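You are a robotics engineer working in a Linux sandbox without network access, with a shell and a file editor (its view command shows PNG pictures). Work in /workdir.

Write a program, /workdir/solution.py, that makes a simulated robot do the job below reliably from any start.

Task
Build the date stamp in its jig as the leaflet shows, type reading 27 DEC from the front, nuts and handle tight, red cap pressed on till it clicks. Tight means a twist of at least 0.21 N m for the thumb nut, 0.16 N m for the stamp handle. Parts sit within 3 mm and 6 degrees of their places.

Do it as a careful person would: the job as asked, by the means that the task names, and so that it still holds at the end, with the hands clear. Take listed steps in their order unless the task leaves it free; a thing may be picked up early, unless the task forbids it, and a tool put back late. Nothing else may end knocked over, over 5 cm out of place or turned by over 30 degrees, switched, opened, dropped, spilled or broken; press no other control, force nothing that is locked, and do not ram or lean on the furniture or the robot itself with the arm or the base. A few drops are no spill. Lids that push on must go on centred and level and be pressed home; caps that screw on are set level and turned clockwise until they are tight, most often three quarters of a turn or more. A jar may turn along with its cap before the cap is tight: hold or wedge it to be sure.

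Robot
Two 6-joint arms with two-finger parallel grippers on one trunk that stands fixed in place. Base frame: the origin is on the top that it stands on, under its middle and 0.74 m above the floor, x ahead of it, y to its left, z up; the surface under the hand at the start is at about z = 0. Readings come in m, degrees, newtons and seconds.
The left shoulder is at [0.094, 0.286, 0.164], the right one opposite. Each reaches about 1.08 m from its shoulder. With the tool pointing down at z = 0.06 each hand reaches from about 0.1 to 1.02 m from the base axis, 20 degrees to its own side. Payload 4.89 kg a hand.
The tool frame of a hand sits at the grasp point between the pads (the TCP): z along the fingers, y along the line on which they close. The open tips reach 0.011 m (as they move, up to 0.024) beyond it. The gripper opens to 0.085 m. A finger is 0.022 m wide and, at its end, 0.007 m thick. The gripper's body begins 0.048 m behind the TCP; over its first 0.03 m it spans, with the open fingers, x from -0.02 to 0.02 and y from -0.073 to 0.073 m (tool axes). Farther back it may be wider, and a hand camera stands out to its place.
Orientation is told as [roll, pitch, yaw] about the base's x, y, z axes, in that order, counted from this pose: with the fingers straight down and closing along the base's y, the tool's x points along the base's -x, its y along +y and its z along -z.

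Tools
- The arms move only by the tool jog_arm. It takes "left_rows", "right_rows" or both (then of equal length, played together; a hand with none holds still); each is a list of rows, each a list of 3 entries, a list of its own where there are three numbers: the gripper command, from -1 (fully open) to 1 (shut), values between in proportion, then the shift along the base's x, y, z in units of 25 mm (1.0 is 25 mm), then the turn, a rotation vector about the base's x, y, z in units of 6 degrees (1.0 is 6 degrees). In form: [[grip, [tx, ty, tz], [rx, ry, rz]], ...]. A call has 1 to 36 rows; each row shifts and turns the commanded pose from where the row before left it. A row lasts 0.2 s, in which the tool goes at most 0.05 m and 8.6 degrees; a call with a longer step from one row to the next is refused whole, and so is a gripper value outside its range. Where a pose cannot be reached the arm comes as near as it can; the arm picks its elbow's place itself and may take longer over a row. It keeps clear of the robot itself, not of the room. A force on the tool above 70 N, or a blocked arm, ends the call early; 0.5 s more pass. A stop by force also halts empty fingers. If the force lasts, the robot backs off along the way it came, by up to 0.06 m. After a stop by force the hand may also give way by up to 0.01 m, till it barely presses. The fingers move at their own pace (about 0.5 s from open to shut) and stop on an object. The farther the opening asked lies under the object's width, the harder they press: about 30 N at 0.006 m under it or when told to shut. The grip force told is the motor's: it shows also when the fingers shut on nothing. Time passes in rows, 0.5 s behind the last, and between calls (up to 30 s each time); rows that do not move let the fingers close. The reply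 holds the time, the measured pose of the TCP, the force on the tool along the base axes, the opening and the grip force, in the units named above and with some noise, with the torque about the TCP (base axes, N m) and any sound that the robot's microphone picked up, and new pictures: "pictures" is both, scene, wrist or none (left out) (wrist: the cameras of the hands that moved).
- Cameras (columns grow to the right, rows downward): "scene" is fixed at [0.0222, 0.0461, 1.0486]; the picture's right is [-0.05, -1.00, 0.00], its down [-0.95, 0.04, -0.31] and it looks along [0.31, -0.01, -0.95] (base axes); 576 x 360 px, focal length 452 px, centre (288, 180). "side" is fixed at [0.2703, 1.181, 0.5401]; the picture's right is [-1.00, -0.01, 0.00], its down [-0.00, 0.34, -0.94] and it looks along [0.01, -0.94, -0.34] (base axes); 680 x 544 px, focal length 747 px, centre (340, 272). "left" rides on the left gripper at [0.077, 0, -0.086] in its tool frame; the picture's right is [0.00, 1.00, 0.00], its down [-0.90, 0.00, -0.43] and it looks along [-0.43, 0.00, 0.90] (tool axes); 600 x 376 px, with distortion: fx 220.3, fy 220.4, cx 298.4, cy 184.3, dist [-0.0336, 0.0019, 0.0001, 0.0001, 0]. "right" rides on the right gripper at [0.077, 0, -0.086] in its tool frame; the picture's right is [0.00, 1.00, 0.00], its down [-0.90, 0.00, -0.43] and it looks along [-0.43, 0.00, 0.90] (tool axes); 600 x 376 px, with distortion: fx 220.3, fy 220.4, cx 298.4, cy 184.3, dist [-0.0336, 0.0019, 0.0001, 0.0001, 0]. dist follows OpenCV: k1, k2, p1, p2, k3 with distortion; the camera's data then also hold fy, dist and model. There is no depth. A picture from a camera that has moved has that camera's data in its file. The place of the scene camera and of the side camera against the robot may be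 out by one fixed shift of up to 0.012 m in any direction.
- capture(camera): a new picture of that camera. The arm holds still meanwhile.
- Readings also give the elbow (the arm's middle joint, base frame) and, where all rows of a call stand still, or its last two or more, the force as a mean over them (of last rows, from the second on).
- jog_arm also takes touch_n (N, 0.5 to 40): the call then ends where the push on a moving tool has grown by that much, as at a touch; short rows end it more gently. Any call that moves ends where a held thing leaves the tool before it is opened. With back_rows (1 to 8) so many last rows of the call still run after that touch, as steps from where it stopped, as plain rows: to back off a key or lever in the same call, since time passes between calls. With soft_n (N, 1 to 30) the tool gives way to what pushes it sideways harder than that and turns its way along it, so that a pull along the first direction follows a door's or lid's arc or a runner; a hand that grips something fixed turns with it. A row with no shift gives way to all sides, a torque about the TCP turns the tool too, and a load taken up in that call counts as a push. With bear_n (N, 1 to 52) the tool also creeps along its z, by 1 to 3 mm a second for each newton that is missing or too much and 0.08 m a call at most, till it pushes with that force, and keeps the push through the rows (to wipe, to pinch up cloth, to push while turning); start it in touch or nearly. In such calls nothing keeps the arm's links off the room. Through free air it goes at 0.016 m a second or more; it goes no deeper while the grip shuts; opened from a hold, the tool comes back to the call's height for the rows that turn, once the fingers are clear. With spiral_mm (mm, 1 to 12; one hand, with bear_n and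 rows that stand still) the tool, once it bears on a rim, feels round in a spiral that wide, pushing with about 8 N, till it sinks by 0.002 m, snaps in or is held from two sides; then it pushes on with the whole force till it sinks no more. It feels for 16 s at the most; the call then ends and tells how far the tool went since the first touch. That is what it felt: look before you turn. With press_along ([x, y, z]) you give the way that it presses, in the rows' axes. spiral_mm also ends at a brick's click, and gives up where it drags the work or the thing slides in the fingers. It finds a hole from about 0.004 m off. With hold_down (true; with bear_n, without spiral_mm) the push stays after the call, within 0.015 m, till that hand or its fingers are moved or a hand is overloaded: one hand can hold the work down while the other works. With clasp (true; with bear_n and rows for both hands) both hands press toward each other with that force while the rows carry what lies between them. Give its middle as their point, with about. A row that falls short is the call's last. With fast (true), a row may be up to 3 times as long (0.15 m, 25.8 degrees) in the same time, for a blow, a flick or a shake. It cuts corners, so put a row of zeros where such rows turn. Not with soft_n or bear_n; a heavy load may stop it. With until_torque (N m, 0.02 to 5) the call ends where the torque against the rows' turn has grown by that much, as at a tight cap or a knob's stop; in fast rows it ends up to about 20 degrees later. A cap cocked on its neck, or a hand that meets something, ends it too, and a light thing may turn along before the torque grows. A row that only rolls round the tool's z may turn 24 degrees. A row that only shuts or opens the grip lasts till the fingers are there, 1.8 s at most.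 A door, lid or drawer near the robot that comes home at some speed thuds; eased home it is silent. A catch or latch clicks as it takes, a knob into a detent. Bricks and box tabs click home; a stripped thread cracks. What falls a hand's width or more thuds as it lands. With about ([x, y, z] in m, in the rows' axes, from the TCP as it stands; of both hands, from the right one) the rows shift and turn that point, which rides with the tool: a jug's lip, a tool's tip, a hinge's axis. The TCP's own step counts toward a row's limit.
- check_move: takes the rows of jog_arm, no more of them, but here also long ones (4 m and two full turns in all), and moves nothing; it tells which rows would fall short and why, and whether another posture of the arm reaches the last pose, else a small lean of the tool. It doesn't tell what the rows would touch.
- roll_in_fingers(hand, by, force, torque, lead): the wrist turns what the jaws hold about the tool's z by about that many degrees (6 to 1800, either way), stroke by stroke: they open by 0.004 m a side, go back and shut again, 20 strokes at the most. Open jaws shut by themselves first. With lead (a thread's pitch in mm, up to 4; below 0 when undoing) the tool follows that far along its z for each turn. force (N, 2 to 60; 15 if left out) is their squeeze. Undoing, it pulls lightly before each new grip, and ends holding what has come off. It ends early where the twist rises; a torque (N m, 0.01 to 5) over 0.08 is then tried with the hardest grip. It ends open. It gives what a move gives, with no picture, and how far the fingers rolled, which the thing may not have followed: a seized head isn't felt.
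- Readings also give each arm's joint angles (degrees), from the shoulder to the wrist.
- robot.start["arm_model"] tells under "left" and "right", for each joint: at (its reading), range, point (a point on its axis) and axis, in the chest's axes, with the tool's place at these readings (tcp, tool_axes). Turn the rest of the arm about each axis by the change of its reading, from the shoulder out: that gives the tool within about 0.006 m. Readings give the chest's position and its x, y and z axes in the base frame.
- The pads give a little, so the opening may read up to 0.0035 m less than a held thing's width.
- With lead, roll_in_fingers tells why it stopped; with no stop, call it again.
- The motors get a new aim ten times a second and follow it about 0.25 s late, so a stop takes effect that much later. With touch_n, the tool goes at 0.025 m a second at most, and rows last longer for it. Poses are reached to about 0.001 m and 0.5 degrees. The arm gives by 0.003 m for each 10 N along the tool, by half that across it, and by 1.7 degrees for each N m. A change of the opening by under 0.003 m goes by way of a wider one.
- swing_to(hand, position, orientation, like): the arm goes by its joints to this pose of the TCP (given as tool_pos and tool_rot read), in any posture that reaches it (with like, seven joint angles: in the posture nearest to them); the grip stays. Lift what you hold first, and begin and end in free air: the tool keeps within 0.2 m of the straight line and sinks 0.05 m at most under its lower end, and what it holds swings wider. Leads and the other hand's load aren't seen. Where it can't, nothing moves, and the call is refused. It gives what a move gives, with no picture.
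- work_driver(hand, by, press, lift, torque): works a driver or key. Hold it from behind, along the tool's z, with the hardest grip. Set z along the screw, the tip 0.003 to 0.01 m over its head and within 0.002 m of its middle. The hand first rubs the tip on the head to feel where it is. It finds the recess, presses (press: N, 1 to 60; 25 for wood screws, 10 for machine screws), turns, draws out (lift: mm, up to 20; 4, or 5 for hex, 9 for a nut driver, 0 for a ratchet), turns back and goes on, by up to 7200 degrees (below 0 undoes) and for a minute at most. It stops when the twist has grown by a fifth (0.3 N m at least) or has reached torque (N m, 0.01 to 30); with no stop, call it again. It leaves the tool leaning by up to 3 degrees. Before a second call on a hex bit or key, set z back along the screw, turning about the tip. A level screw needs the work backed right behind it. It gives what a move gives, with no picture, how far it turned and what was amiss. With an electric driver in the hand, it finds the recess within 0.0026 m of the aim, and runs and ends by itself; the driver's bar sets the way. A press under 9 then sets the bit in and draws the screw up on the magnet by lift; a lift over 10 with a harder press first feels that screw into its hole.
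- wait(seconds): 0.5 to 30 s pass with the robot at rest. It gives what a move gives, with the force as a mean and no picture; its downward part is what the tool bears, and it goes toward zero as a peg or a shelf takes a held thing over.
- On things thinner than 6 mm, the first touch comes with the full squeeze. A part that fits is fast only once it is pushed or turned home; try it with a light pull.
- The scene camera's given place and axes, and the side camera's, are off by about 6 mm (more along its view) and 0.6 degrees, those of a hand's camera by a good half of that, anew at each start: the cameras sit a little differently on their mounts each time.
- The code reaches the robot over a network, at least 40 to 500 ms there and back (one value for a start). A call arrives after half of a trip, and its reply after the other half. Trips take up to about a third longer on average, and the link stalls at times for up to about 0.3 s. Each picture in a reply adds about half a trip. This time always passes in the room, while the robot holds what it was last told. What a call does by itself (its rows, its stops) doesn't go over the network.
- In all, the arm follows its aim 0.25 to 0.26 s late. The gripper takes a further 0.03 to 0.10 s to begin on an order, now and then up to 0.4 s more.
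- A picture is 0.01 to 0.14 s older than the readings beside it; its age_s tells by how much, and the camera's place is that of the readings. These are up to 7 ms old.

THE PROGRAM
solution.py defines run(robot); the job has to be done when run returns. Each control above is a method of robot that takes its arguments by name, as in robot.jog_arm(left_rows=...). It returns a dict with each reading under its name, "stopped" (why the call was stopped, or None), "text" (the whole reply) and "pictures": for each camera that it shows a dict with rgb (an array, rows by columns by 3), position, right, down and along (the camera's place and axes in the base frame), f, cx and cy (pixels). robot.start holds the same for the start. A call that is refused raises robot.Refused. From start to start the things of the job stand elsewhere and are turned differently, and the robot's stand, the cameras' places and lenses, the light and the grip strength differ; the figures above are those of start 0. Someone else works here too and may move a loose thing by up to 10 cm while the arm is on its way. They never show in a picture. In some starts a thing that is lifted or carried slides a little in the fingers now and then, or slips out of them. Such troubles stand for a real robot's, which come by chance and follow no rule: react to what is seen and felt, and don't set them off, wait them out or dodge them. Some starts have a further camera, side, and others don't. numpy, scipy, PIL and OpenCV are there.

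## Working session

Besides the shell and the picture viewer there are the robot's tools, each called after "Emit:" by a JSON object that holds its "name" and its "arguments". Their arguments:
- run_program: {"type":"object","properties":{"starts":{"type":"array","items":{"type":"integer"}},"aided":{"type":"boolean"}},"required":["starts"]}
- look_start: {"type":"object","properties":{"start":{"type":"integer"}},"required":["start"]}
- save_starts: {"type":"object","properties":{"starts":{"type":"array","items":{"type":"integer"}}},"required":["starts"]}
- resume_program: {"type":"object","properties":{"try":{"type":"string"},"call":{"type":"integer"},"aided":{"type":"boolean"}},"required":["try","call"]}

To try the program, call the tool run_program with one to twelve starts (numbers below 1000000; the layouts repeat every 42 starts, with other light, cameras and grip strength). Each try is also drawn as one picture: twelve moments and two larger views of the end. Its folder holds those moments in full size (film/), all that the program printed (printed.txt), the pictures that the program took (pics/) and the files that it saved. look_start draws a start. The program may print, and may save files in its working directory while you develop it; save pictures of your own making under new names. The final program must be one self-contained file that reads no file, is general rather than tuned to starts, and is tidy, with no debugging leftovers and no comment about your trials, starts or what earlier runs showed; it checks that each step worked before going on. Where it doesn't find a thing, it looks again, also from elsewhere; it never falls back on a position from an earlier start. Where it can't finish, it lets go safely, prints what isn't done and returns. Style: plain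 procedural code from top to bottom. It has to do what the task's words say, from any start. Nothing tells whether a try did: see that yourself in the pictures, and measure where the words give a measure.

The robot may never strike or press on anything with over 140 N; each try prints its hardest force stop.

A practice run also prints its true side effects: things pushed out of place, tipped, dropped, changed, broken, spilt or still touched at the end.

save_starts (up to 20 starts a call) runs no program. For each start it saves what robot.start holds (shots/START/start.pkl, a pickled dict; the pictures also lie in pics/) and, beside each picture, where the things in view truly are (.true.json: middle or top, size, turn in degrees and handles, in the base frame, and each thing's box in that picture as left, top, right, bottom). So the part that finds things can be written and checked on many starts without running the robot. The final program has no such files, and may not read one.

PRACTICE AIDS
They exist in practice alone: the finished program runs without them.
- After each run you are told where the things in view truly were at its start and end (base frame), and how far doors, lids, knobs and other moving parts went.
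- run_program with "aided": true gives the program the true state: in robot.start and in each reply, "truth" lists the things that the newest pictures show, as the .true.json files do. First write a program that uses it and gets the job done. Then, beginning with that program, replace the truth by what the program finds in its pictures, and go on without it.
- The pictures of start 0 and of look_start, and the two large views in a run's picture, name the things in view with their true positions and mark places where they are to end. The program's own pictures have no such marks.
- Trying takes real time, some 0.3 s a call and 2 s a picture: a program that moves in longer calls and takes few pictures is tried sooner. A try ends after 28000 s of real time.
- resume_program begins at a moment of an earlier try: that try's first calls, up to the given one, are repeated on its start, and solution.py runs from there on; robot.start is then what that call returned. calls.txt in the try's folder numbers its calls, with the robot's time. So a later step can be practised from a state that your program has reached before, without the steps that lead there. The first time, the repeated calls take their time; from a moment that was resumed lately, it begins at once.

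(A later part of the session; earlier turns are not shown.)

Emit:
{"name": "run_program", "arguments": {"starts": [314,315,316,317,318,319,320,321]}}

```text
start 314: the program ran to its end; ended at 1139 s after 737 calls; force stops 0; side effects: none; picture: runs/047_start314/film.png
truly, at the start (base frame, m): type block letter c middle [0.23, 0.297, 0.026], turned -90.0 degrees; type block seven middle [0.366, 0.29, 0.02], turned 179.0 degrees; type block letter e middle [0.23, 0.183, 0.026], turned -90.0 degrees; type block two middle [0.35, 0.105, 0.02], turned -131.0 degrees; type block letter d middle [0.29, 0.221, 0.026], turned -90.0 degrees; stamp top plate middle [0.363, -0.302, 0.015], turned -125.0 degrees; thumb nut middle [0.236, -0.161, 0.009], turned 180.0 degrees; thumb nut middle [0.23, -0.255, 0.016], turned -90.0 degrees; stamp handle middle [0.23, -0.315, 0.045], turned -90.0 degrees; red handle cap middle [0.268, -0.434, 0.008], turned -175.0 degrees; date stamp leaflet middle [0.553, -0.301, 0.133], turned -91.0 degrees; green staff t-shirt middle [0.507, 0.143, 0.044]; stamp parts board middle [0.26, -0.285, 0.011], turned -90.0 degrees; type block letter n middle [0.29, 0.259, 0.026], turned -90.0 degrees; type block five middle [0.29, 0.183, 0.026], turned -90.0 degrees; stamp frame middle [0.26, -0.005, 0.048], turned -90.0 degrees
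truly, at the end (base frame, m): type block letter c middle [0.261, -0.059, 0.034], turned -90.0 degrees; type block seven middle [0.26, 0.023, 0.034], turned -90.0 degrees; type block letter e middle [0.26, -0.035, 0.034], turned -90.0 degrees; type block two middle [0.26, 0.047, 0.034], turned -90.0 degrees; type block letter d middle [0.26, -0.011, 0.034], turned -90.0 degrees; stamp top plate middle [0.26, -0.006, 0.064], turned -90.0 degrees; thumb nut middle [0.26, -0.088, 0.069], turned 57.0 degrees; thumb nut middle [0.26, 0.076, 0.069], turned -137.0 degrees; stamp handle middle [0.26, -0.006, 0.099], turned 114.0 degrees; red handle cap middle [0.26, -0.006, 0.136], turned -121.0 degrees; date stamp leaflet middle [0.553, -0.301, 0.133], turned -91.0 degrees; light switch rocker middle [0.686, 0.45, 0.453], turned to 7.0 degrees (shut -7.0, open 7.0); type block letter n middle [0.29, 0.259, 0.026], turned -90.0 degrees; stamp parts board middle [0.26, -0.285, 0.011], turned -90.0 degrees; type case middle [0.26, 0.24, 0.013], turned -90.0 degrees; type block one middle [0.23, 0.221, 0.026], turned -90.0 degrees
truly, parts that move: light switch rocker turns from -7 (shut) to 7 (open) degrees: 7 at the start, 7 to 7 on the way, 7 at the end
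type block 2: fitted
type block 7: fitted
type block D: fitted
type block E: fitted
type block C: fitted
top plate: fitted
left thumb nut: fitted
right thumb nut: fitted
handle: fitted
red cap: fitted

start 315: the program ran to its end; ended at 1144 s after 650 calls; force stops 0; side effects: none; picture: runs/047_start315/film.png
truly, at the start (base frame, m): type block letter c middle [0.369, 0.312, 0.026], turned -94.0 degrees; type block seven middle [0.307, 0.337, 0.02], turned -94.0 degrees; type block letter e middle [0.361, 0.198, 0.026], turned -94.0 degrees; type block two middle [0.468, 0.119, 0.02], turned -118.0 degrees; type block letter d middle [0.424, 0.232, 0.026], turned -94.0 degrees; stamp top plate middle [0.248, -0.308, 0.011], turned -111.0 degrees; thumb nut middle [0.329, -0.211, 0.016], turned -105.0 degrees; thumb nut middle [0.33, -0.255, 0.016], turned -90.0 degrees; stamp handle middle [0.33, -0.315, 0.045], turned -90.0 degrees; red handle cap middle [0.36, -0.437, 0.008], turned -63.0 degrees; date stamp leaflet middle [0.601, -0.261, 0.133], turned -104.0 degrees; type block letter n middle [0.426, 0.27, 0.026], turned -94.0 degrees; green staff t-shirt middle [0.607, 0.143, 0.044]; type block five middle [0.421, 0.194, 0.026], turned -94.0 degrees; type case middle [0.395, 0.253, 0.013], turned -94.0 degrees; type block one middle [0.364, 0.236, 0.026], turned -94.0 degrees
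truly, at the end (base frame, m): type block letter c middle [0.361, -0.058, 0.034], turned -90.0 degrees; type block seven middle [0.36, 0.024, 0.034], turned -90.0 degrees; type block letter e middle [0.361, -0.034, 0.034], turned -90.0 degrees; type block two middle [0.359, 0.048, 0.034], turned -90.0 degrees; type block letter d middle [0.36, -0.01, 0.034], turned -90.0 degrees; stamp top plate middle [0.36, -0.005, 0.064], turned -90.0 degrees; thumb nut middle [0.36, 0.077, 0.069], turned -26.0 degrees; thumb nut middle [0.361, -0.087, 0.069], turned -33.0 degrees; stamp handle middle [0.36, -0.005, 0.099], turned 117.0 degrees; red handle cap middle [0.36, -0.005, 0.136], turned 27.0 degrees; type block letter n middle [0.427, 0.27, 0.026], turned -94.0 degrees; date stamp leaflet middle [0.601, -0.261, 0.133], turned -104.0 degrees; stamp parts board middle [0.36, -0.285, 0.011], turned -90.0 degrees; type block one middle [0.365, 0.236, 0.026], turned -94.0 degrees; type case middle [0.396, 0.253, 0.013], turned -94.0 degrees; type block five middle [0.422, 0.194, 0.026], turned -94.0 degrees
type block 2: fitted
type block 7: fitted
type block D: fitted
type block E: fitted
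type block C: fitted
top plate: fitted
left thumb nut: fitted
right thumb nut: fitted
handle: fitted
red cap: fitted

start 316: the program ran to its end; ended at 1074 s after 728 calls; force stops 0; side effects: none; picture: runs/047_start316/film.png
truly, at the start (base frame, m): type block letter c middle [0.227, 0.195, 0.026], turned -87.0 degrees; type block seven middle [0.155, 0.204, 0.02], turned 79.0 degrees; type block letter e middle [0.234, 0.081, 0.026], turned -87.0 degrees; type block two middle [0.164, 0.257, 0.02], turned 126.0 degrees; type block letter d middle [0.292, 0.122, 0.026], turned -87.0 degrees; stamp top plate middle [0.301, -0.469, 0.025], turned -102.0 degrees; thumb nut middle [0.23, -0.297, 0.016], turned -90.0 degrees; thumb nut middle [0.23, -0.355, 0.016], turned -90.0 degrees; stamp handle middle [0.23, -0.415, 0.045], turned -90.0 degrees; red handle cap middle [0.214, -0.469, 0.016], turned -104.0 degrees; green staff t-shirt middle [0.507, 0.043, 0.044]; date stamp leaflet middle [0.511, -0.401, 0.133], turned -85.0 degrees; type block five middle [0.294, 0.085, 0.026], turned -87.0 degrees; type block letter n middle [0.29, 0.16, 0.026], turned -87.0 degrees; stamp parts board middle [0.26, -0.385, 0.011], turned -90.0 degrees; type case middle [0.261, 0.14, 0.013], turned -87.0 degrees
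truly, at the end (base frame, m): type block letter c middle [0.26, -0.159, 0.034], turned -90.0 degrees; type block seven middle [0.261, -0.077, 0.034], turned -90.0 degrees; type block letter e middle [0.26, -0.135, 0.034], turned -90.0 degrees; type block two middle [0.261, -0.053, 0.034], turned -90.0 degrees; type block letter d middle [0.26, -0.111, 0.034], turned -90.0 degrees; stamp top plate middle [0.261, -0.106, 0.064], turned -90.0 degrees; thumb nut middle [0.26, -0.188, 0.069], turned -62.0 degrees; thumb nut middle [0.261, -0.024, 0.069], turned 149.0 degrees; stamp handle middle [0.261, -0.106, 0.099], turned -50.0 degrees; red handle cap middle [0.261, -0.106, 0.136], turned 102.0 degrees; date stamp leaflet middle [0.511, -0.401, 0.133], turned -85.0 degrees; light switch rocker middle [0.686, 0.35, 0.453], turned to 7.0 degrees (shut -7.0, open 7.0); stamp parts board middle [0.26, -0.385, 0.011], turned -90.0 degrees; type block letter n middle [0.289, 0.16, 0.026], turned -87.0 degrees; stamp frame middle [0.261, -0.106, 0.048], turned -90.0 degrees; blue stamp jig middle [0.26, -0.105, 0.014], turned -90.0 degrees
truly, parts that move: light switch rocker turns from -7 (shut) to 7 (open) degrees: 7 at the start, 7 to 7 on the way, 7 at the end
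type block 2: fitted
type block 7: fitted
type block D: fitted
type block E: fitted
type block C: fitted
top plate: fitted
left thumb nut: fitted
right thumb nut: fitted
handle: fitted
red cap: fitted

start 317: the program ran to its end; ended at 976 s after 694 calls; force stops 0; side effects: none; picture: runs/047_start317/film.png
truly, at the start (base frame, m): type block letter c middle [0.23, 0.247, 0.026], turned -90.0 degrees; type block seven middle [0.36, 0.194, 0.02], turned 16.0 degrees; type block letter e middle [0.23, 0.133, 0.026], turned -90.0 degrees; type block two middle [0.145, 0.005, 0.02], turned 89.0 degrees; type block letter d middle [0.29, 0.171, 0.026], turned -90.0 degrees; stamp top plate middle [0.326, -0.324, 0.022], turned 81.0 degrees; thumb nut middle [0.243, -0.259, 0.016], turned 175.0 degrees; thumb nut middle [0.227, -0.301, 0.016], turned -91.0 degrees; stamp handle middle [0.226, -0.361, 0.045], turned -91.0 degrees; red handle cap middle [0.231, -0.44, 0.016], turned 107.0 degrees; green staff t-shirt middle [0.507, 0.093, 0.044]; date stamp leaflet middle [0.509, -0.373, 0.133], turned -101.0 degrees; type block letter n middle [0.29, 0.209, 0.026], turned -90.0 degrees; type block five middle [0.29, 0.133, 0.026], turned -90.0 degrees; type case middle [0.26, 0.19, 0.013], turned -90.0 degrees; type block one middle [0.23, 0.171, 0.026], turned -90.0 degrees
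truly, at the end (base frame, m): type block letter c middle [0.26, -0.107, 0.034], turned -90.0 degrees; type block seven middle [0.259, -0.025, 0.034], turned -90.0 degrees; type block letter e middle [0.259, -0.083, 0.034], turned -90.0 degrees; type block two middle [0.26, -0.001, 0.034], turned -90.0 degrees; type block letter d middle [0.259, -0.059, 0.034], turned -90.0 degrees; stamp top plate middle [0.259, -0.054, 0.064], turned 90.0 degrees; thumb nut middle [0.259, 0.028, 0.069], turned -136.0 degrees; thumb nut middle [0.259, -0.136, 0.069], turned -43.0 degrees; stamp handle middle [0.259, -0.054, 0.099], turned -87.0 degrees; red handle cap middle [0.259, -0.054, 0.136], turned -72.0 degrees; date stamp leaflet middle [0.509, -0.373, 0.133], turned -101.0 degrees; stamp parts board middle [0.257, -0.334, 0.011], turned -91.0 degrees; type block letter n middle [0.289, 0.209, 0.026], turned -90.0 degrees; type case middle [0.259, 0.19, 0.013], turned -90.0 degrees; type block one middle [0.229, 0.171, 0.026], turned -90.0 degrees; type block five middle [0.289, 0.133, 0.026], turned -90.0 degrees
type block 2: fitted
type block 7: fitted
type block D: fitted
type block E: fitted
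type block C: fitted
top plate: fitted
left thumb nut: fitted
right thumb nut: fitted
handle: fitted
red cap: fitted

start 318: the program ran to its end; ended at 1157 s after 761 calls; force stops 0; side effects: none; picture: runs/047_start318/film.png
truly, at the start (base frame, m): type block letter c middle [0.289, 0.263, 0.026], turned -93.0 degrees; type block seven middle [0.41, 0.128, 0.02], turned 140.0 degrees; type block letter e middle [0.284, 0.149, 0.026], turned -93.0 degrees; type block two middle [0.133, -0.031, 0.02], turned 64.0 degrees; type block letter d middle [0.346, 0.184, 0.026], turned -93.0 degrees; stamp top plate middle [0.201, -0.241, 0.011], turned 81.0 degrees; thumb nut middle [0.263, -0.244, 0.016], turned 10.0 degrees; thumb nut middle [0.28, -0.305, 0.016], turned -90.0 degrees; stamp handle middle [0.28, -0.365, 0.045], turned -90.0 degrees; red handle cap middle [0.28, -0.423, 0.016], turned -90.0 degrees; date stamp leaflet middle [0.573, -0.359, 0.133], turned -83.0 degrees; green staff t-shirt middle [0.557, 0.093, 0.044]; stamp frame middle [0.31, -0.055, 0.048], turned -90.0 degrees; type block five middle [0.344, 0.146, 0.026], turned -93.0 degrees; type block letter n middle [0.347, 0.222, 0.026], turned -93.0 degrees; blue stamp jig middle [0.31, -0.055, 0.014], turned -90.0 degrees
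truly, at the end (base frame, m): type block letter c middle [0.31, -0.108, 0.034], turned -90.0 degrees; type block seven middle [0.31, -0.026, 0.034], turned -89.0 degrees; type block letter e middle [0.31, -0.084, 0.034], turned -90.0 degrees; type block two middle [0.31, -0.002, 0.034], turned -89.0 degrees; type block letter d middle [0.31, -0.06, 0.034], turned -90.0 degrees; stamp top plate middle [0.31, -0.055, 0.064], turned 90.0 degrees; thumb nut middle [0.31, 0.027, 0.069], turned 94.0 degrees; thumb nut middle [0.311, -0.137, 0.069], turned 58.0 degrees; stamp handle middle [0.31, -0.055, 0.099], turned 89.0 degrees; red handle cap middle [0.31, -0.055, 0.136], turned -51.0 degrees; date stamp leaflet middle [0.573, -0.359, 0.133], turned -83.0 degrees; stamp parts board middle [0.31, -0.334, 0.011], turned -90.0 degrees; type block letter n middle [0.347, 0.222, 0.026], turned -93.0 degrees; type case middle [0.316, 0.205, 0.013], turned -93.0 degrees; type block one middle [0.285, 0.188, 0.026], turned -93.0 degrees; type block five middle [0.343, 0.147, 0.026], turned -93.0 degrees
type block 2: fitted
type block 7: fitted
type block D: fitted
type block E: fitted
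type block C: fitted
top plate: fitted
left thumb nut: fitted
right thumb nut: fitted
handle: fitted
red cap: fitted

start 319: the program ran to its end; ended at 1263 s after 746 calls; force stops 0; side effects: none; picture: runs/047_start319/film.png
truly, at the start (base frame, m): type block letter c middle [0.305, 0.353, 0.026], turned -94.0 degrees; type block seven middle [0.434, 0.345, 0.02], turned -78.0 degrees; type block letter e middle [0.269, 0.2, 0.02], turned -74.0 degrees; type block two middle [0.212, 0.222, 0.02], turned 9.0 degrees; type block letter d middle [0.434, 0.088, 0.02], turned 27.0 degrees; stamp top plate middle [0.205, -0.134, 0.011], turned 80.0 degrees; thumb nut middle [0.28, -0.147, 0.016], turned -90.0 degrees; thumb nut middle [0.28, -0.205, 0.016], turned -90.0 degrees; stamp handle middle [0.277, -0.339, 0.045], turned -147.0 degrees; red handle cap middle [0.276, -0.429, 0.008], turned -156.0 degrees; date stamp leaflet middle [0.575, -0.296, 0.133], turned -88.0 degrees; green staff t-shirt middle [0.557, 0.193, 0.044]; type block letter n middle [0.362, 0.311, 0.026], turned -94.0 degrees; type block five middle [0.356, 0.235, 0.026], turned -94.0 degrees; stamp parts board middle [0.31, -0.235, 0.011], turned -90.0 degrees; type case middle [0.33, 0.294, 0.013], turned -94.0 degrees
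truly, at the end (base frame, m): type block letter c middle [0.31, -0.008, 0.034], turned -90.0 degrees; type block seven middle [0.31, 0.074, 0.034], turned -90.0 degrees; type block letter e middle [0.31, 0.016, 0.034], turned -90.0 degrees; type block two middle [0.31, 0.098, 0.034], turned -90.0 degrees; type block letter d middle [0.31, 0.04, 0.034], turned -90.0 degrees; stamp top plate middle [0.31, 0.045, 0.064], turned 90.0 degrees; thumb nut middle [0.309, 0.127, 0.069], turned 27.0 degrees; thumb nut middle [0.31, -0.037, 0.069], turned -67.0 degrees; stamp handle middle [0.31, 0.045, 0.099], turned 58.0 degrees; red handle cap middle [0.31, 0.045, 0.136], turned -137.0 degrees; date stamp leaflet middle [0.575, -0.296, 0.133], turned -88.0 degrees; type block letter n middle [0.362, 0.311, 0.026], turned -94.0 degrees; type block one middle [0.299, 0.277, 0.026], turned -94.0 degrees; type case middle [0.33, 0.294, 0.013], turned -94.0 degrees; type block five middle [0.356, 0.235, 0.026], turned -94.0 degrees; stamp parts board middle [0.31, -0.235, 0.011], turned -90.0 degrees
type block 2: the block slipped out of the fingers; looking again
type block 2: fitted
type block 7: fitted
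type block D: fitted
type block E: fitted
type block C: fitted
top plate: fitted
left thumb nut: fitted
right thumb nut: fitted
handle: fitted
red cap: the fingers missed the cap; looking again
red cap: fitted

start 320: the program ran to its end; ended at 897 s after 625 calls; force stops 0; side effects: none; picture: runs/047_start320/film.png
truly, at the start (base frame, m): type block letter c middle [0.347, 0.336, 0.026], turned -97.0 degrees; type block seven middle [0.27, 0.159, 0.02], turned 75.0 degrees; type block letter e middle [0.334, 0.222, 0.026], turned -97.0 degrees; type block two middle [0.367, 0.409, 0.02], turned -153.0 degrees; type block letter d middle [0.398, 0.253, 0.026], turned -97.0 degrees; stamp top plate middle [0.47, -0.098, 0.011], turned 67.0 degrees; thumb nut middle [0.343, -0.155, 0.016], turned 59.0 degrees; thumb nut middle [0.33, -0.205, 0.016], turned -90.0 degrees; stamp handle middle [0.33, -0.265, 0.045], turned -90.0 degrees; red handle cap middle [0.33, -0.323, 0.016], turned -90.0 degrees; date stamp leaflet middle [0.639, -0.216, 0.133], turned -92.0 degrees; green staff t-shirt middle [0.607, 0.193, 0.044]; type block letter n middle [0.403, 0.291, 0.026], turned -97.0 degrees; type block five middle [0.394, 0.215, 0.026], turned -97.0 degrees; stamp frame middle [0.36, 0.045, 0.048], turned -90.0 degrees; type case middle [0.371, 0.275, 0.013], turned -97.0 degrees
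truly, at the end (base frame, m): type block letter c middle [0.36, -0.008, 0.034], turned -89.0 degrees; type block seven middle [0.36, 0.073, 0.034], turned -90.0 degrees; type block letter e middle [0.36, 0.015, 0.034], turned -90.0 degrees; type block two middle [0.359, 0.097, 0.034], turned -90.0 degrees; type block letter d middle [0.36, 0.039, 0.034], turned -90.0 degrees; stamp top plate middle [0.36, 0.045, 0.064], turned 90.0 degrees; thumb nut middle [0.36, 0.126, 0.069], turned 154.0 degrees; thumb nut middle [0.36, -0.038, 0.069], turned -59.0 degrees; stamp handle middle [0.36, 0.045, 0.099], turned 137.0 degrees; red handle cap middle [0.36, 0.045, 0.136], turned -34.0 degrees; type block letter n middle [0.402, 0.291, 0.026], turned -97.0 degrees; type block one middle [0.338, 0.26, 0.026], turned -97.0 degrees; type case middle [0.37, 0.276, 0.013], turned -97.0 degrees; stamp parts board middle [0.359, -0.235, 0.011], turned -90.0 degrees; type block five middle [0.393, 0.215, 0.026], turned -97.0 degrees; date stamp leaflet middle [0.639, -0.216, 0.133], turned -92.0 degrees
type block 2: fitted
type block 7: fitted
type block D: fitted
type block E: fitted
type block C: fitted
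top plate: fitted
left thumb nut: fitted
right thumb nut: fitted
handle: fitted
red cap: fitted

start 321: the program ran to its end; ended at 1337 s after 754 calls; force stops 0; side effects: none; picture: runs/047_start321/film.png
truly, at the start (base frame, m): type block letter c middle [0.206, 0.282, 0.026], turned -69.0 degrees; type block seven middle [0.128, 0.116, 0.02], turned -163.0 degrees; type block letter e middle [0.246, 0.175, 0.026], turned -69.0 degrees; type block two middle [0.36, 0.03, 0.02], turned -41.0 degrees; type block letter d middle [0.289, 0.232, 0.026], turned -69.0 degrees; stamp top plate middle [0.148, -0.266, 0.011], turned 66.0 degrees; thumb nut middle [0.235, -0.213, 0.012], turned 57.0 degrees; thumb nut middle [0.23, -0.305, 0.016], turned -90.0 degrees; stamp handle middle [0.23, -0.365, 0.045], turned -90.0 degrees; red handle cap middle [0.204, -0.492, 0.008], turned -170.0 degrees; green staff t-shirt middle [0.507, 0.093, 0.044]; date stamp leaflet middle [0.532, -0.309, 0.133], turned -92.0 degrees; type block five middle [0.302, 0.196, 0.026], turned -69.0 degrees; type block letter n middle [0.275, 0.267, 0.026], turned -69.0 degrees; type case middle [0.254, 0.239, 0.013], turned -69.0 degrees; type block one middle [0.232, 0.211, 0.026], turned -69.0 degrees
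truly, at the end (base frame, m): type block letter c middle [0.26, -0.108, 0.034], turned -90.0 degrees; type block seven middle [0.259, -0.026, 0.034], turned -90.0 degrees; type block letter e middle [0.26, -0.084, 0.034], turned -90.0 degrees; type block two middle [0.26, -0.002, 0.034], turned -90.0 degrees; type block letter d middle [0.26, -0.06, 0.034], turned -90.0 degrees; stamp top plate middle [0.26, -0.055, 0.064], turned 90.0 degrees; thumb nut middle [0.26, -0.137, 0.069], turned -58.0 degrees; thumb nut middle [0.26, 0.027, 0.069], turned -131.0 degrees; stamp handle middle [0.26, -0.055, 0.099], turned 62.0 degrees; red handle cap middle [0.26, -0.055, 0.136], turned 32.0 degrees; date stamp leaflet middle [0.532, -0.309, 0.133], turned -92.0 degrees; type block letter n middle [0.274, 0.268, 0.026], turned -69.0 degrees; stamp parts board middle [0.26, -0.335, 0.011], turned -90.0 degrees; type block five middle [0.302, 0.197, 0.026], turned -69.0 degrees; type case middle [0.253, 0.24, 0.013], turned -69.0 degrees; type block one middle [0.232, 0.211, 0.026], turned -69.0 degrees
type block 2: fitted
type block 7: fitted
type block D: fitted
type block E: fitted
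type block C: fitted
top plate: fitted
left thumb nut: fitted
right thumb nut: fitted
handle: fitted
red cap: fitted
```

View /workdir/runs/047_start319/film.png

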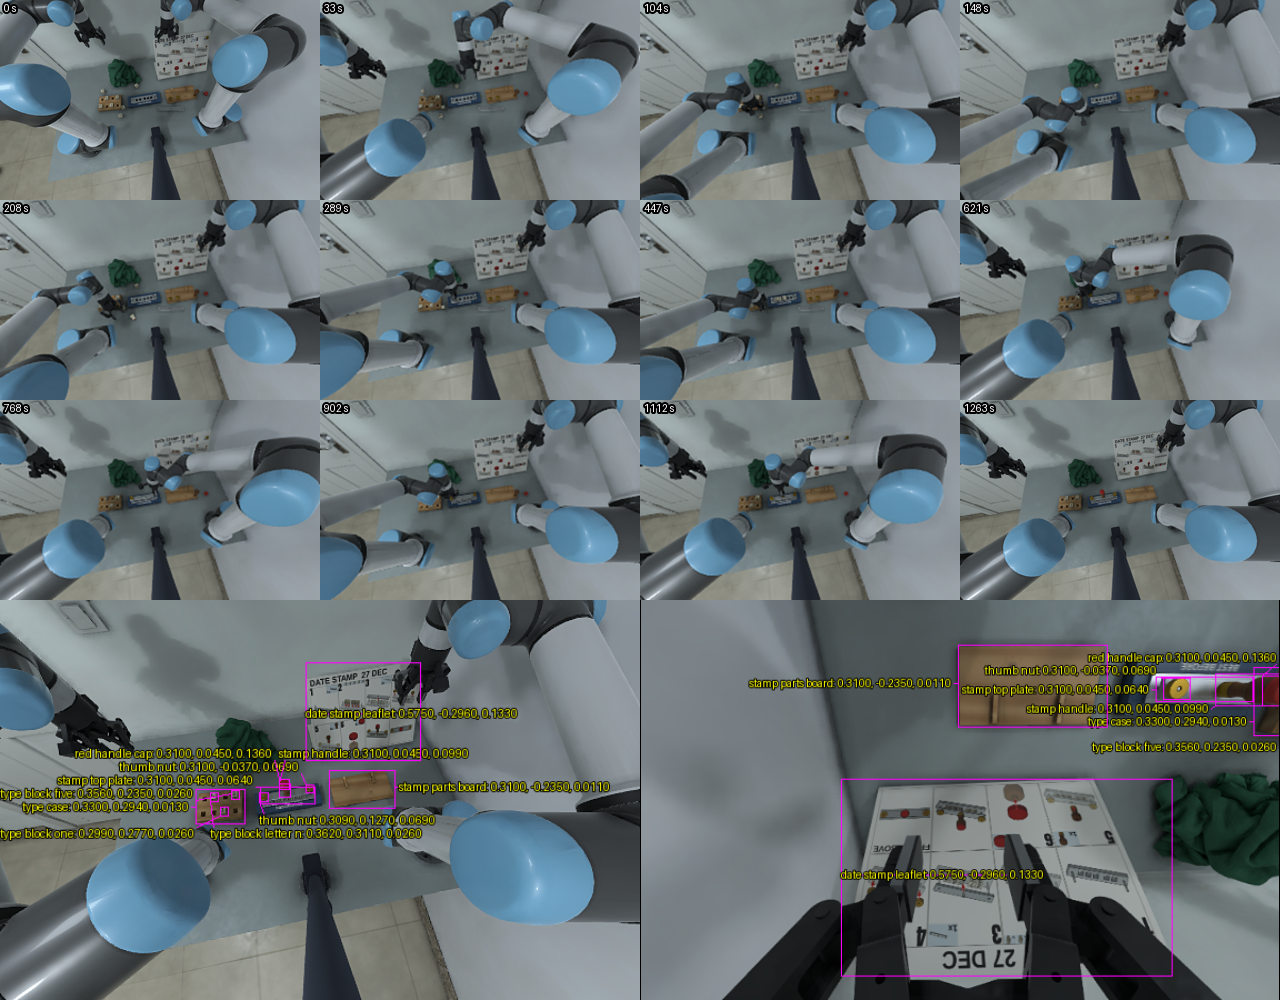

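```bash
cd /workdir; cp -r src src_047; cp solution.py final_047.py
```

```text
(no output)
```

Emit:
{"name": "run_program", "arguments": {"starts": [323,324,325,326,328,329,330,331]}}

```text
start 323: the program ran to its end; ended at 1136 s after 774 calls; force stops 0; side effects: none; picture: runs/048_start323/film.png
truly, at the start (base frame, m): type block letter c middle [0.277, 0.252, 0.026], turned -75.0 degrees; type block seven middle [0.486, 0.228, 0.02], turned 95.0 degrees; type block letter e middle [0.307, 0.142, 0.026], turned -75.0 degrees; type block two middle [0.436, 0.156, 0.02], turned -5.0 degrees; type block letter d middle [0.355, 0.195, 0.026], turned -75.0 degrees; stamp top plate middle [0.202, -0.458, 0.011], turned 86.0 degrees; thumb nut middle [0.28, -0.247, 0.016], turned -90.0 degrees; thumb nut middle [0.28, -0.305, 0.016], turned -90.0 degrees; stamp handle middle [0.28, -0.365, 0.045], turned -90.0 degrees; red handle cap middle [0.269, -0.433, 0.016], turned 24.0 degrees; date stamp leaflet middle [0.55, -0.349, 0.133], turned -90.0 degrees; green staff t-shirt middle [0.557, 0.093, 0.044]; type block five middle [0.365, 0.158, 0.026], turned -75.0 degrees; type block letter n middle [0.345, 0.231, 0.026], turned -75.0 degrees; type case middle [0.321, 0.205, 0.013], turned -75.0 degrees; type block one middle [0.297, 0.179, 0.026], turned -75.0 degrees
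truly, at the end (base frame, m): type block letter c middle [0.31, -0.107, 0.034], turned -90.0 degrees; type block seven middle [0.309, -0.025, 0.034], turned -90.0 degrees; type block letter e middle [0.31, -0.084, 0.034], turned -90.0 degrees; type block two middle [0.309, -0.002, 0.034], turned -90.0 degrees; type block letter d middle [0.31, -0.06, 0.034], turned -90.0 degrees; stamp top plate middle [0.31, -0.054, 0.064], turned 90.0 degrees; thumb nut middle [0.309, 0.028, 0.069], turned 22.0 degrees; thumb nut middle [0.31, -0.136, 0.069], turned 116.0 degrees; stamp handle middle [0.31, -0.054, 0.099], turned 49.0 degrees; red handle cap middle [0.31, -0.054, 0.136], turned 71.0 degrees; date stamp leaflet middle [0.55, -0.349, 0.133], turned -90.0 degrees; stamp parts board middle [0.31, -0.335, 0.011], turned -90.0 degrees; type block letter n middle [0.345, 0.231, 0.026], turned -75.0 degrees; type case middle [0.321, 0.205, 0.013], turned -75.0 degrees; type block one middle [0.297, 0.179, 0.026], turned -75.0 degrees; type block five middle [0.365, 0.158, 0.026], turned -75.0 degrees
type block 2: fitted
type block 7: fitted
type block D: fitted
type block E: fitted
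type block C: fitted
top plate: the fingers missed the plate; looking again
top plate: fitted
left thumb nut: fitted
right thumb nut: fitted
handle: fitted
red cap: fitted

start 324: the program ran to its end; ended at 978 s after 612 calls; force stops 0; side effects: none; picture: runs/048_start324/film.png
truly, at the start (base frame, m): type block letter c middle [0.308, 0.285, 0.026], turned -84.0 degrees; type block seven middle [0.238, 0.172, 0.02], turned 58.0 degrees; type block letter e middle [0.32, 0.171, 0.026], turned -84.0 degrees; type block two middle [0.21, 0.281, 0.02], turned -20.0 degrees; type block letter d middle [0.376, 0.215, 0.026], turned -84.0 degrees; stamp top plate middle [0.436, -0.313, 0.011], turned 112.0 degrees; thumb nut middle [0.28, -0.247, 0.016], turned -90.0 degrees; thumb nut middle [0.28, -0.305, 0.016], turned -90.0 degrees; stamp handle middle [0.288, -0.354, 0.045], turned 87.0 degrees; red handle cap middle [0.286, -0.447, 0.016], turned -115.0 degrees; light switch rocker middle [0.736, 0.4, 0.453], turned to 7.0 degrees (shut -7.0, open 7.0); date stamp leaflet middle [0.605, -0.325, 0.133], turned -90.0 degrees; green staff t-shirt middle [0.557, 0.093, 0.044]; type block letter n middle [0.372, 0.253, 0.026], turned -84.0 degrees; type block five middle [0.38, 0.178, 0.026], turned -84.0 degrees; type block one middle [0.316, 0.209, 0.026], turned -84.0 degrees
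truly, at the end (base frame, m): type block letter c middle [0.311, -0.108, 0.034], turned -90.0 degrees; type block seven middle [0.31, -0.026, 0.034], turned -90.0 degrees; type block letter e middle [0.31, -0.084, 0.034], turned -89.0 degrees; type block two middle [0.31, -0.002, 0.034], turned -90.0 degrees; type block letter d middle [0.31, -0.06, 0.034], turned -90.0 degrees; stamp top plate middle [0.31, -0.055, 0.064], turned -89.0 degrees; thumb nut middle [0.31, 0.027, 0.069], turned 41.0 degrees; thumb nut middle [0.31, -0.137, 0.069], turned -84.0 degrees; stamp handle middle [0.31, -0.055, 0.099], turned -43.0 degrees; red handle cap middle [0.31, -0.055, 0.136], turned -41.0 degrees; date stamp leaflet middle [0.605, -0.325, 0.133], turned -90.0 degrees; stamp parts board middle [0.31, -0.335, 0.011], turned -90.0 degrees; type block letter n middle [0.372, 0.253, 0.026], turned -84.0 degrees; light switch rocker middle [0.736, 0.4, 0.453], turned to 7.0 degrees (shut -7.0, open 7.0); type case middle [0.344, 0.231, 0.013], turned -84.0 degrees; type block one middle [0.317, 0.209, 0.026], turned -84.0 degrees
truly, parts that move: light switch rocker turns from -7 (shut) to 7 (open) degrees: 7 at the start, 7 to 7 on the way, 7 at the end
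type block 2: fitted
type block 7: fitted
type block D: fitted
type block E: fitted
type block C: fitted
top plate: fitted
left thumb nut: fitted
right thumb nut: fitted
handle: fitted
red cap: fitted

start 325: the program ran to its end; ended at 934 s after 588 calls; force stops 0; side effects: none; picture: runs/048_start325/film.png
truly, at the start (base frame, m): type block letter c middle [0.286, 0.279, 0.026], turned -88.0 degrees; type block seven middle [0.414, 0.012, 0.02], turned 90.0 degrees; type block letter e middle [0.29, 0.165, 0.026], turned -88.0 degrees; type block two middle [0.196, 0.411, 0.02], turned -56.0 degrees; type block letter d middle [0.349, 0.205, 0.026], turned -88.0 degrees; stamp top plate middle [0.386, -0.271, 0.021], turned -130.0 degrees; thumb nut middle [0.275, -0.165, 0.016], turned -172.0 degrees; thumb nut middle [0.266, -0.248, 0.016], turned -89.0 degrees; stamp handle middle [0.266, -0.308, 0.045], turned -89.0 degrees; red handle cap middle [0.188, -0.475, 0.008], turned 31.0 degrees; date stamp leaflet middle [0.598, -0.27, 0.133], turned -89.0 degrees; green staff t-shirt middle [0.557, 0.143, 0.044]; type block letter n middle [0.347, 0.243, 0.026], turned -88.0 degrees; type block five middle [0.35, 0.167, 0.026], turned -88.0 degrees; type case middle [0.318, 0.223, 0.013], turned -88.0 degrees; type block one middle [0.289, 0.203, 0.026], turned -88.0 degrees
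truly, at the end (base frame, m): type block letter c middle [0.311, -0.058, 0.034], turned -90.0 degrees; type block seven middle [0.31, 0.023, 0.034], turned -90.0 degrees; type block letter e middle [0.31, -0.035, 0.034], turned -90.0 degrees; type block two middle [0.31, 0.047, 0.034], turned -90.0 degrees; type block letter d middle [0.31, -0.011, 0.034], turned -90.0 degrees; stamp top plate middle [0.31, -0.005, 0.064], turned -90.0 degrees; thumb nut middle [0.31, 0.077, 0.069], turned -58.0 degrees; thumb nut middle [0.31, -0.087, 0.069], turned 137.0 degrees; stamp handle middle [0.31, -0.005, 0.099], turned 79.0 degrees; red handle cap middle [0.31, -0.005, 0.136], turned -151.0 degrees; date stamp leaflet middle [0.598, -0.27, 0.133], turned -89.0 degrees; type block letter n middle [0.347, 0.243, 0.026], turned -88.0 degrees; stamp parts board middle [0.296, -0.278, 0.011], turned -89.0 degrees; type case middle [0.318, 0.223, 0.013], turned -88.0 degrees; type block one middle [0.289, 0.203, 0.026], turned -88.0 degrees; type block five middle [0.35, 0.167, 0.026], turned -88.0 degrees
type block 2: fitted
type block 7: fitted
type block D: fitted
type block E: fitted
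type block C: fitted
top plate: fitted
left thumb nut: fitted
right thumb nut: fitted
handle: fitted
red cap: fitted

start 326: the program ran to its end; ended at 1023 s after 667 calls; force stops 0; side effects: none; picture: runs/048_start326/film.png
truly, at the start (base frame, m): type block letter c middle [0.303, 0.366, 0.026], turned -83.0 degrees; type block seven middle [0.229, 0.159, 0.02], turned 88.0 degrees; type block letter e middle [0.317, 0.253, 0.026], turned -83.0 degrees; type block two middle [0.221, 0.284, 0.02], turned 43.0 degrees; type block letter d middle [0.372, 0.299, 0.026], turned -83.0 degrees; stamp top plate middle [0.342, -0.235, 0.029], turned -90.0 degrees; thumb nut middle [0.299, -0.15, 0.016], turned -92.0 degrees; thumb nut middle [0.28, -0.205, 0.016], turned -90.0 degrees; stamp handle middle [0.28, -0.265, 0.045], turned -90.0 degrees; red handle cap middle [0.303, -0.423, 0.008], turned 86.0 degrees; date stamp leaflet middle [0.558, -0.249, 0.133], turned -89.0 degrees; type block letter n middle [0.367, 0.336, 0.026], turned -83.0 degrees; green staff t-shirt middle [0.557, 0.193, 0.044]; stamp frame middle [0.31, 0.045, 0.048], turned -90.0 degrees; door lever middle [0.776, 0.861, 0.281], turned to -0.0 degrees (shut 0.0, open 40.0); type case middle [0.34, 0.314, 0.013], turned -83.0 degrees
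truly, at the end (base frame, m): type block letter c middle [0.309, -0.008, 0.034], turned -90.0 degrees; type block seven middle [0.309, 0.073, 0.034], turned -90.0 degrees; type block letter e middle [0.309, 0.015, 0.034], turned -90.0 degrees; type block two middle [0.31, 0.097, 0.034], turned -90.0 degrees; type block letter d middle [0.309, 0.039, 0.034], turned -90.0 degrees; stamp top plate middle [0.309, 0.044, 0.064], turned -90.0 degrees; thumb nut middle [0.309, 0.126, 0.069], turned -148.0 degrees; thumb nut middle [0.309, -0.038, 0.069], turned 145.0 degrees; stamp handle middle [0.309, 0.044, 0.099], turned 161.0 degrees; red handle cap middle [0.309, 0.044, 0.136], turned 103.0 degrees; type block letter n middle [0.366, 0.336, 0.026], turned -83.0 degrees; date stamp leaflet middle [0.558, -0.249, 0.133], turned -89.0 degrees; type block one middle [0.311, 0.291, 0.026], turned -83.0 degrees; type case middle [0.339, 0.313, 0.013], turned -83.0 degrees; type block five middle [0.376, 0.261, 0.026], turned -83.0 degrees; stamp parts board middle [0.31, -0.235, 0.011], turned -90.0 degrees
truly, parts that move: door lever turns from 0 (shut) to 40 (open) degrees: -0 at the start, -0 to -0 on the way, -0 at the end
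type block 2: fitted
type block 7: fitted
type block D: fitted
type block E: fitted
type block C: fitted
top plate: fitted
left thumb nut: fitted
right thumb nut: fitted
handle: fitted
red cap: fitted

start 328: the program ran to its end; ended at 1126 s after 707 calls; force stops 0; side effects: none; picture: runs/048_start328/film.png
truly, at the start (base frame, m): type block letter c middle [0.247, 0.186, 0.026], turned -85.0 degrees; type block seven middle [0.341, -0.003, 0.02], turned -115.0 degrees; type block letter e middle [0.258, 0.073, 0.026], turned -85.0 degrees; type block two middle [0.176, -0.042, 0.02], turned -133.0 degrees; type block letter d middle [0.314, 0.116, 0.026], turned -85.0 degrees; stamp top plate middle [0.244, -0.564, 0.011], turned 8.0 degrees; thumb nut middle [0.23, -0.297, 0.016], turned -90.0 degrees; thumb nut middle [0.235, -0.363, 0.016], turned 46.0 degrees; stamp handle middle [0.23, -0.415, 0.045], turned -90.0 degrees; red handle cap middle [0.219, -0.467, 0.016], turned 102.0 degrees; green staff t-shirt middle [0.507, 0.043, 0.044]; date stamp leaflet middle [0.503, -0.432, 0.133], turned -80.0 degrees; stamp parts board middle [0.26, -0.385, 0.011], turned -90.0 degrees; type block five middle [0.318, 0.078, 0.026], turned -85.0 degrees; type block letter n middle [0.311, 0.154, 0.026], turned -85.0 degrees; type case middle [0.283, 0.132, 0.013], turned -85.0 degrees
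truly, at the end (base frame, m): type block letter c middle [0.26, -0.158, 0.034], turned -90.0 degrees; type block seven middle [0.259, -0.076, 0.034], turned -90.0 degrees; type block letter e middle [0.26, -0.133, 0.034], turned -90.0 degrees; type block two middle [0.259, -0.052, 0.034], turned -90.0 degrees; type block letter d middle [0.26, -0.11, 0.034], turned -90.0 degrees; stamp top plate middle [0.259, -0.105, 0.064], turned 90.0 degrees; thumb nut middle [0.259, -0.023, 0.069], turned 43.0 degrees; thumb nut middle [0.26, -0.187, 0.069], turned 152.0 degrees; stamp handle middle [0.259, -0.105, 0.099], turned -55.0 degrees; red handle cap middle [0.259, -0.105, 0.136], turned 154.0 degrees; date stamp leaflet middle [0.503, -0.432, 0.133], turned -80.0 degrees; light switch rocker middle [0.685, 0.35, 0.453], turned to 7.0 degrees (shut -7.0, open 7.0); stamp parts board middle [0.26, -0.385, 0.011], turned -90.0 degrees; type block letter n middle [0.31, 0.154, 0.026], turned -84.0 degrees; stamp frame middle [0.26, -0.105, 0.048], turned -90.0 degrees; blue stamp jig middle [0.26, -0.105, 0.014], turned -90.0 degrees
truly, parts that move: light switch rocker turns from -7 (shut) to 7 (open) degrees: 7 at the start, 7 to 7 on the way, 7 at the end
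type block 2: fitted
type block 7: fitted
type block D: fitted
type block E: fitted
type block C: fitted
top plate: fitted
left thumb nut: fitted
right thumb nut: fitted
handle: fitted
red cap: fitted

start 329: the program ran to its end; ended at 1136 s after 636 calls; force stops 0; side effects: none; picture: runs/048_start329/film.png
truly, at the start (base frame, m): type block letter c middle [0.33, 0.247, 0.026], turned -90.0 degrees; type block seven middle [0.269, 0.12, 0.02], turned 171.0 degrees; type block letter e middle [0.33, 0.133, 0.026], turned -90.0 degrees; type block two middle [0.465, 0.154, 0.01], turned -159.0 degrees; type block letter d middle [0.39, 0.171, 0.026], turned -90.0 degrees; stamp top plate middle [0.488, -0.174, 0.011], turned 73.0 degrees; thumb nut middle [0.338, -0.222, 0.016], turned -153.0 degrees; thumb nut middle [0.33, -0.305, 0.016], turned -90.0 degrees; stamp handle middle [0.33, -0.365, 0.045], turned -90.0 degrees; red handle cap middle [0.343, -0.461, 0.012], turned 92.0 degrees; date stamp leaflet middle [0.644, -0.333, 0.133], turned -91.0 degrees; green staff t-shirt middle [0.607, 0.093, 0.044]; type block letter n middle [0.39, 0.209, 0.026], turned -90.0 degrees; type block five middle [0.39, 0.133, 0.026], turned -90.0 degrees; type case middle [0.36, 0.19, 0.013], turned -90.0 degrees; type block one middle [0.33, 0.171, 0.026], turned -90.0 degrees
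truly, at the end (base frame, m): type block letter c middle [0.36, -0.108, 0.034], turned -90.0 degrees; type block seven middle [0.359, -0.025, 0.034], turned -90.0 degrees; type block letter e middle [0.36, -0.084, 0.034], turned -90.0 degrees; type block two middle [0.359, -0.002, 0.034], turned -90.0 degrees; type block letter d middle [0.36, -0.06, 0.034], turned -90.0 degrees; stamp top plate middle [0.36, -0.055, 0.064], turned 90.0 degrees; thumb nut middle [0.359, 0.027, 0.069], turned -29.0 degrees; thumb nut middle [0.36, -0.137, 0.069], turned 129.0 degrees; stamp handle middle [0.36, -0.055, 0.099], turned 85.0 degrees; red handle cap middle [0.36, -0.055, 0.136], turned 143.0 degrees; stamp parts board middle [0.36, -0.335, 0.011], turned -90.0 degrees; date stamp leaflet middle [0.644, -0.333, 0.133], turned -91.0 degrees; type block letter n middle [0.39, 0.209, 0.026], turned -90.0 degrees; type case middle [0.36, 0.19, 0.013], turned -90.0 degrees; type block one middle [0.33, 0.171, 0.026], turned -90.0 degrees; type block five middle [0.389, 0.133, 0.026], turned -90.0 degrees
type block 2: fitted
type block 7: fitted
type block D: fitted
type block E: fitted
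type block C: fitted
top plate: fitted
left thumb nut: fitted
right thumb nut: fitted
handle: fitted
red cap: the fingers missed the cap; looking again
red cap: fitted

start 330: the program ran to its end; ended at 1014 s after 689 calls; force stops 0; side effects: none; picture: runs/048_start330/film.png
truly, at the start (base frame, m): type block letter c middle [0.291, 0.344, 0.026], turned -95.0 degrees; type block seven middle [0.401, 0.101, 0.02], turned -33.0 degrees; type block letter e middle [0.281, 0.23, 0.026], turned -95.0 degrees; type block two middle [0.161, 0.229, 0.02], turned 57.0 degrees; type block letter d middle [0.344, 0.263, 0.026], turned -95.0 degrees; stamp top plate middle [0.222, -0.402, 0.011], turned -13.0 degrees; thumb nut middle [0.268, -0.112, 0.009], turned 13.0 degrees; thumb nut middle [0.28, -0.205, 0.016], turned -90.0 degrees; stamp handle middle [0.28, -0.265, 0.045], turned -90.0 degrees; red handle cap middle [0.28, -0.323, 0.016], turned -90.0 degrees; date stamp leaflet middle [0.565, -0.292, 0.133], turned -94.0 degrees; type block letter n middle [0.347, 0.301, 0.026], turned -95.0 degrees; green staff t-shirt middle [0.557, 0.193, 0.044]; type case middle [0.316, 0.285, 0.013], turned -95.0 degrees; type block five middle [0.341, 0.225, 0.026], turned -95.0 degrees; stamp frame middle [0.31, 0.045, 0.048], turned -90.0 degrees
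truly, at the end (base frame, m): type block letter c middle [0.31, -0.008, 0.034], turned -90.0 degrees; type block seven middle [0.309, 0.074, 0.034], turned -90.0 degrees; type block letter e middle [0.31, 0.015, 0.034], turned -90.0 degrees; type block two middle [0.31, 0.097, 0.034], turned -90.0 degrees; type block letter d middle [0.31, 0.04, 0.034], turned -90.0 degrees; stamp top plate middle [0.309, 0.045, 0.064], turned 90.0 degrees; thumb nut middle [0.309, 0.127, 0.069], turned -75.0 degrees; thumb nut middle [0.31, -0.037, 0.069], turned -4.0 degrees; stamp handle middle [0.309, 0.045, 0.099], turned 106.0 degrees; red handle cap middle [0.309, 0.045, 0.136], turned -34.0 degrees; date stamp leaflet middle [0.565, -0.292, 0.133], turned -94.0 degrees; type block letter n middle [0.347, 0.301, 0.026], turned -95.0 degrees; type case middle [0.315, 0.285, 0.013], turned -95.0 degrees; type block one middle [0.284, 0.268, 0.026], turned -95.0 degrees; type block five middle [0.34, 0.225, 0.026], turned -95.0 degrees; stamp parts board middle [0.31, -0.235, 0.011], turned -90.0 degrees
type block 2: fitted
type block 7: fitted
type block D: fitted
type block E: fitted
type block C: fitted
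top plate: fitted
left thumb nut: fitted
right thumb nut: fitted
handle: fitted
red cap: fitted

start 331: the program ran to its end; ended at 1172 s after 770 calls; force stops 0; side effects: none; picture: runs/048_start331/film.png
truly, at the start (base frame, m): type block letter c middle [0.226, 0.364, 0.026], turned -100.0 degrees; type block seven middle [0.108, 0.248, 0.02], turned -55.0 degrees; type block letter e middle [0.206, 0.252, 0.026], turned -100.0 degrees; type block two middle [0.333, 0.057, 0.02], turned -75.0 degrees; type block letter d middle [0.272, 0.279, 0.026], turned -100.0 degrees; stamp top plate middle [0.123, -0.27, 0.011], turned -85.0 degrees; thumb nut middle [0.185, -0.132, 0.016], turned -162.0 degrees; thumb nut middle [0.18, -0.205, 0.016], turned -90.0 degrees; stamp handle middle [0.18, -0.265, 0.045], turned -90.0 degrees; red handle cap middle [0.18, -0.323, 0.016], turned -90.0 degrees; date stamp leaflet middle [0.472, -0.282, 0.133], turned -84.0 degrees; green staff t-shirt middle [0.457, 0.193, 0.044]; door lever middle [0.676, 0.861, 0.281], turned to -0.0 degrees (shut 0.0, open 40.0); type block letter n middle [0.278, 0.317, 0.026], turned -100.0 degrees; stamp frame middle [0.21, 0.045, 0.048], turned -90.0 degrees; type case middle [0.245, 0.303, 0.013], turned -100.0 degrees
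truly, at the end (base frame, m): type block letter c middle [0.211, -0.008, 0.034], turned -90.0 degrees; type block seven middle [0.21, 0.074, 0.034], turned -90.0 degrees; type block letter e middle [0.21, 0.016, 0.034], turned -90.0 degrees; type block two middle [0.21, 0.098, 0.034], turned -90.0 degrees; type block letter d middle [0.21, 0.04, 0.034], turned -90.0 degrees; stamp top plate middle [0.21, 0.045, 0.064], turned -90.0 degrees; thumb nut middle [0.21, 0.127, 0.069], turned -58.0 degrees; thumb nut middle [0.211, -0.037, 0.069], turned 34.0 degrees; stamp handle middle [0.21, 0.045, 0.099], turned -52.0 degrees; red handle cap middle [0.21, 0.045, 0.136], turned 99.0 degrees; date stamp leaflet middle [0.472, -0.282, 0.133], turned -84.0 degrees; type block letter n middle [0.278, 0.316, 0.026], turned -100.0 degrees; type case middle [0.245, 0.303, 0.013], turned -100.0 degrees; type block one middle [0.213, 0.289, 0.026], turned -100.0 degrees; type block five middle [0.265, 0.241, 0.026], turned -100.0 degrees; green staff t-shirt middle [0.457, 0.193, 0.044]
truly, parts that move: door lever turns from 0 (shut) to 40 (open) degrees: -0 at the start, -0 to -0 on the way, -0 at the end
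type block 2: fitted
type block 7: fitted
type block D: fitted
type block E: fitted
type block C: fitted
top plate: fitted
left thumb nut: fitted
right thumb nut: fitted
handle: fitted
red cap: fitted
```

```bash
cd /workdir; cmp solution.py final_047.py && cmp solution.py runs/048_start331/solution.py && echo "solution.py is the tested final file"; wc -l solution.py; grep -n "open(\|pickle\|truth\|RESUME\|import " solution.py; grep -n "print(" solution.py
```

```text
solution.py is the tested final file
1979 solution.py
7:from functools import lru_cache
8:from itertools import islice, product
10:import cv2
11:import numpy as np
12:from scipy import ndimage
13:from scipy.linalg import block_diag
14:from scipy.spatial import cKDTree
15:from scipy.spatial.transform import Rotation
1896:            print(f"{seat['name']}: {lost}; looking again")
1942:            print(lost)
1948:            print(stuck)
1966:    print(f"{seat['name']}: fitted")
1978:        print(f"Stopped: {trouble}. Not done: {', '.join(seat['name'] for seat in seats if 'part' not in seat)}.")
```

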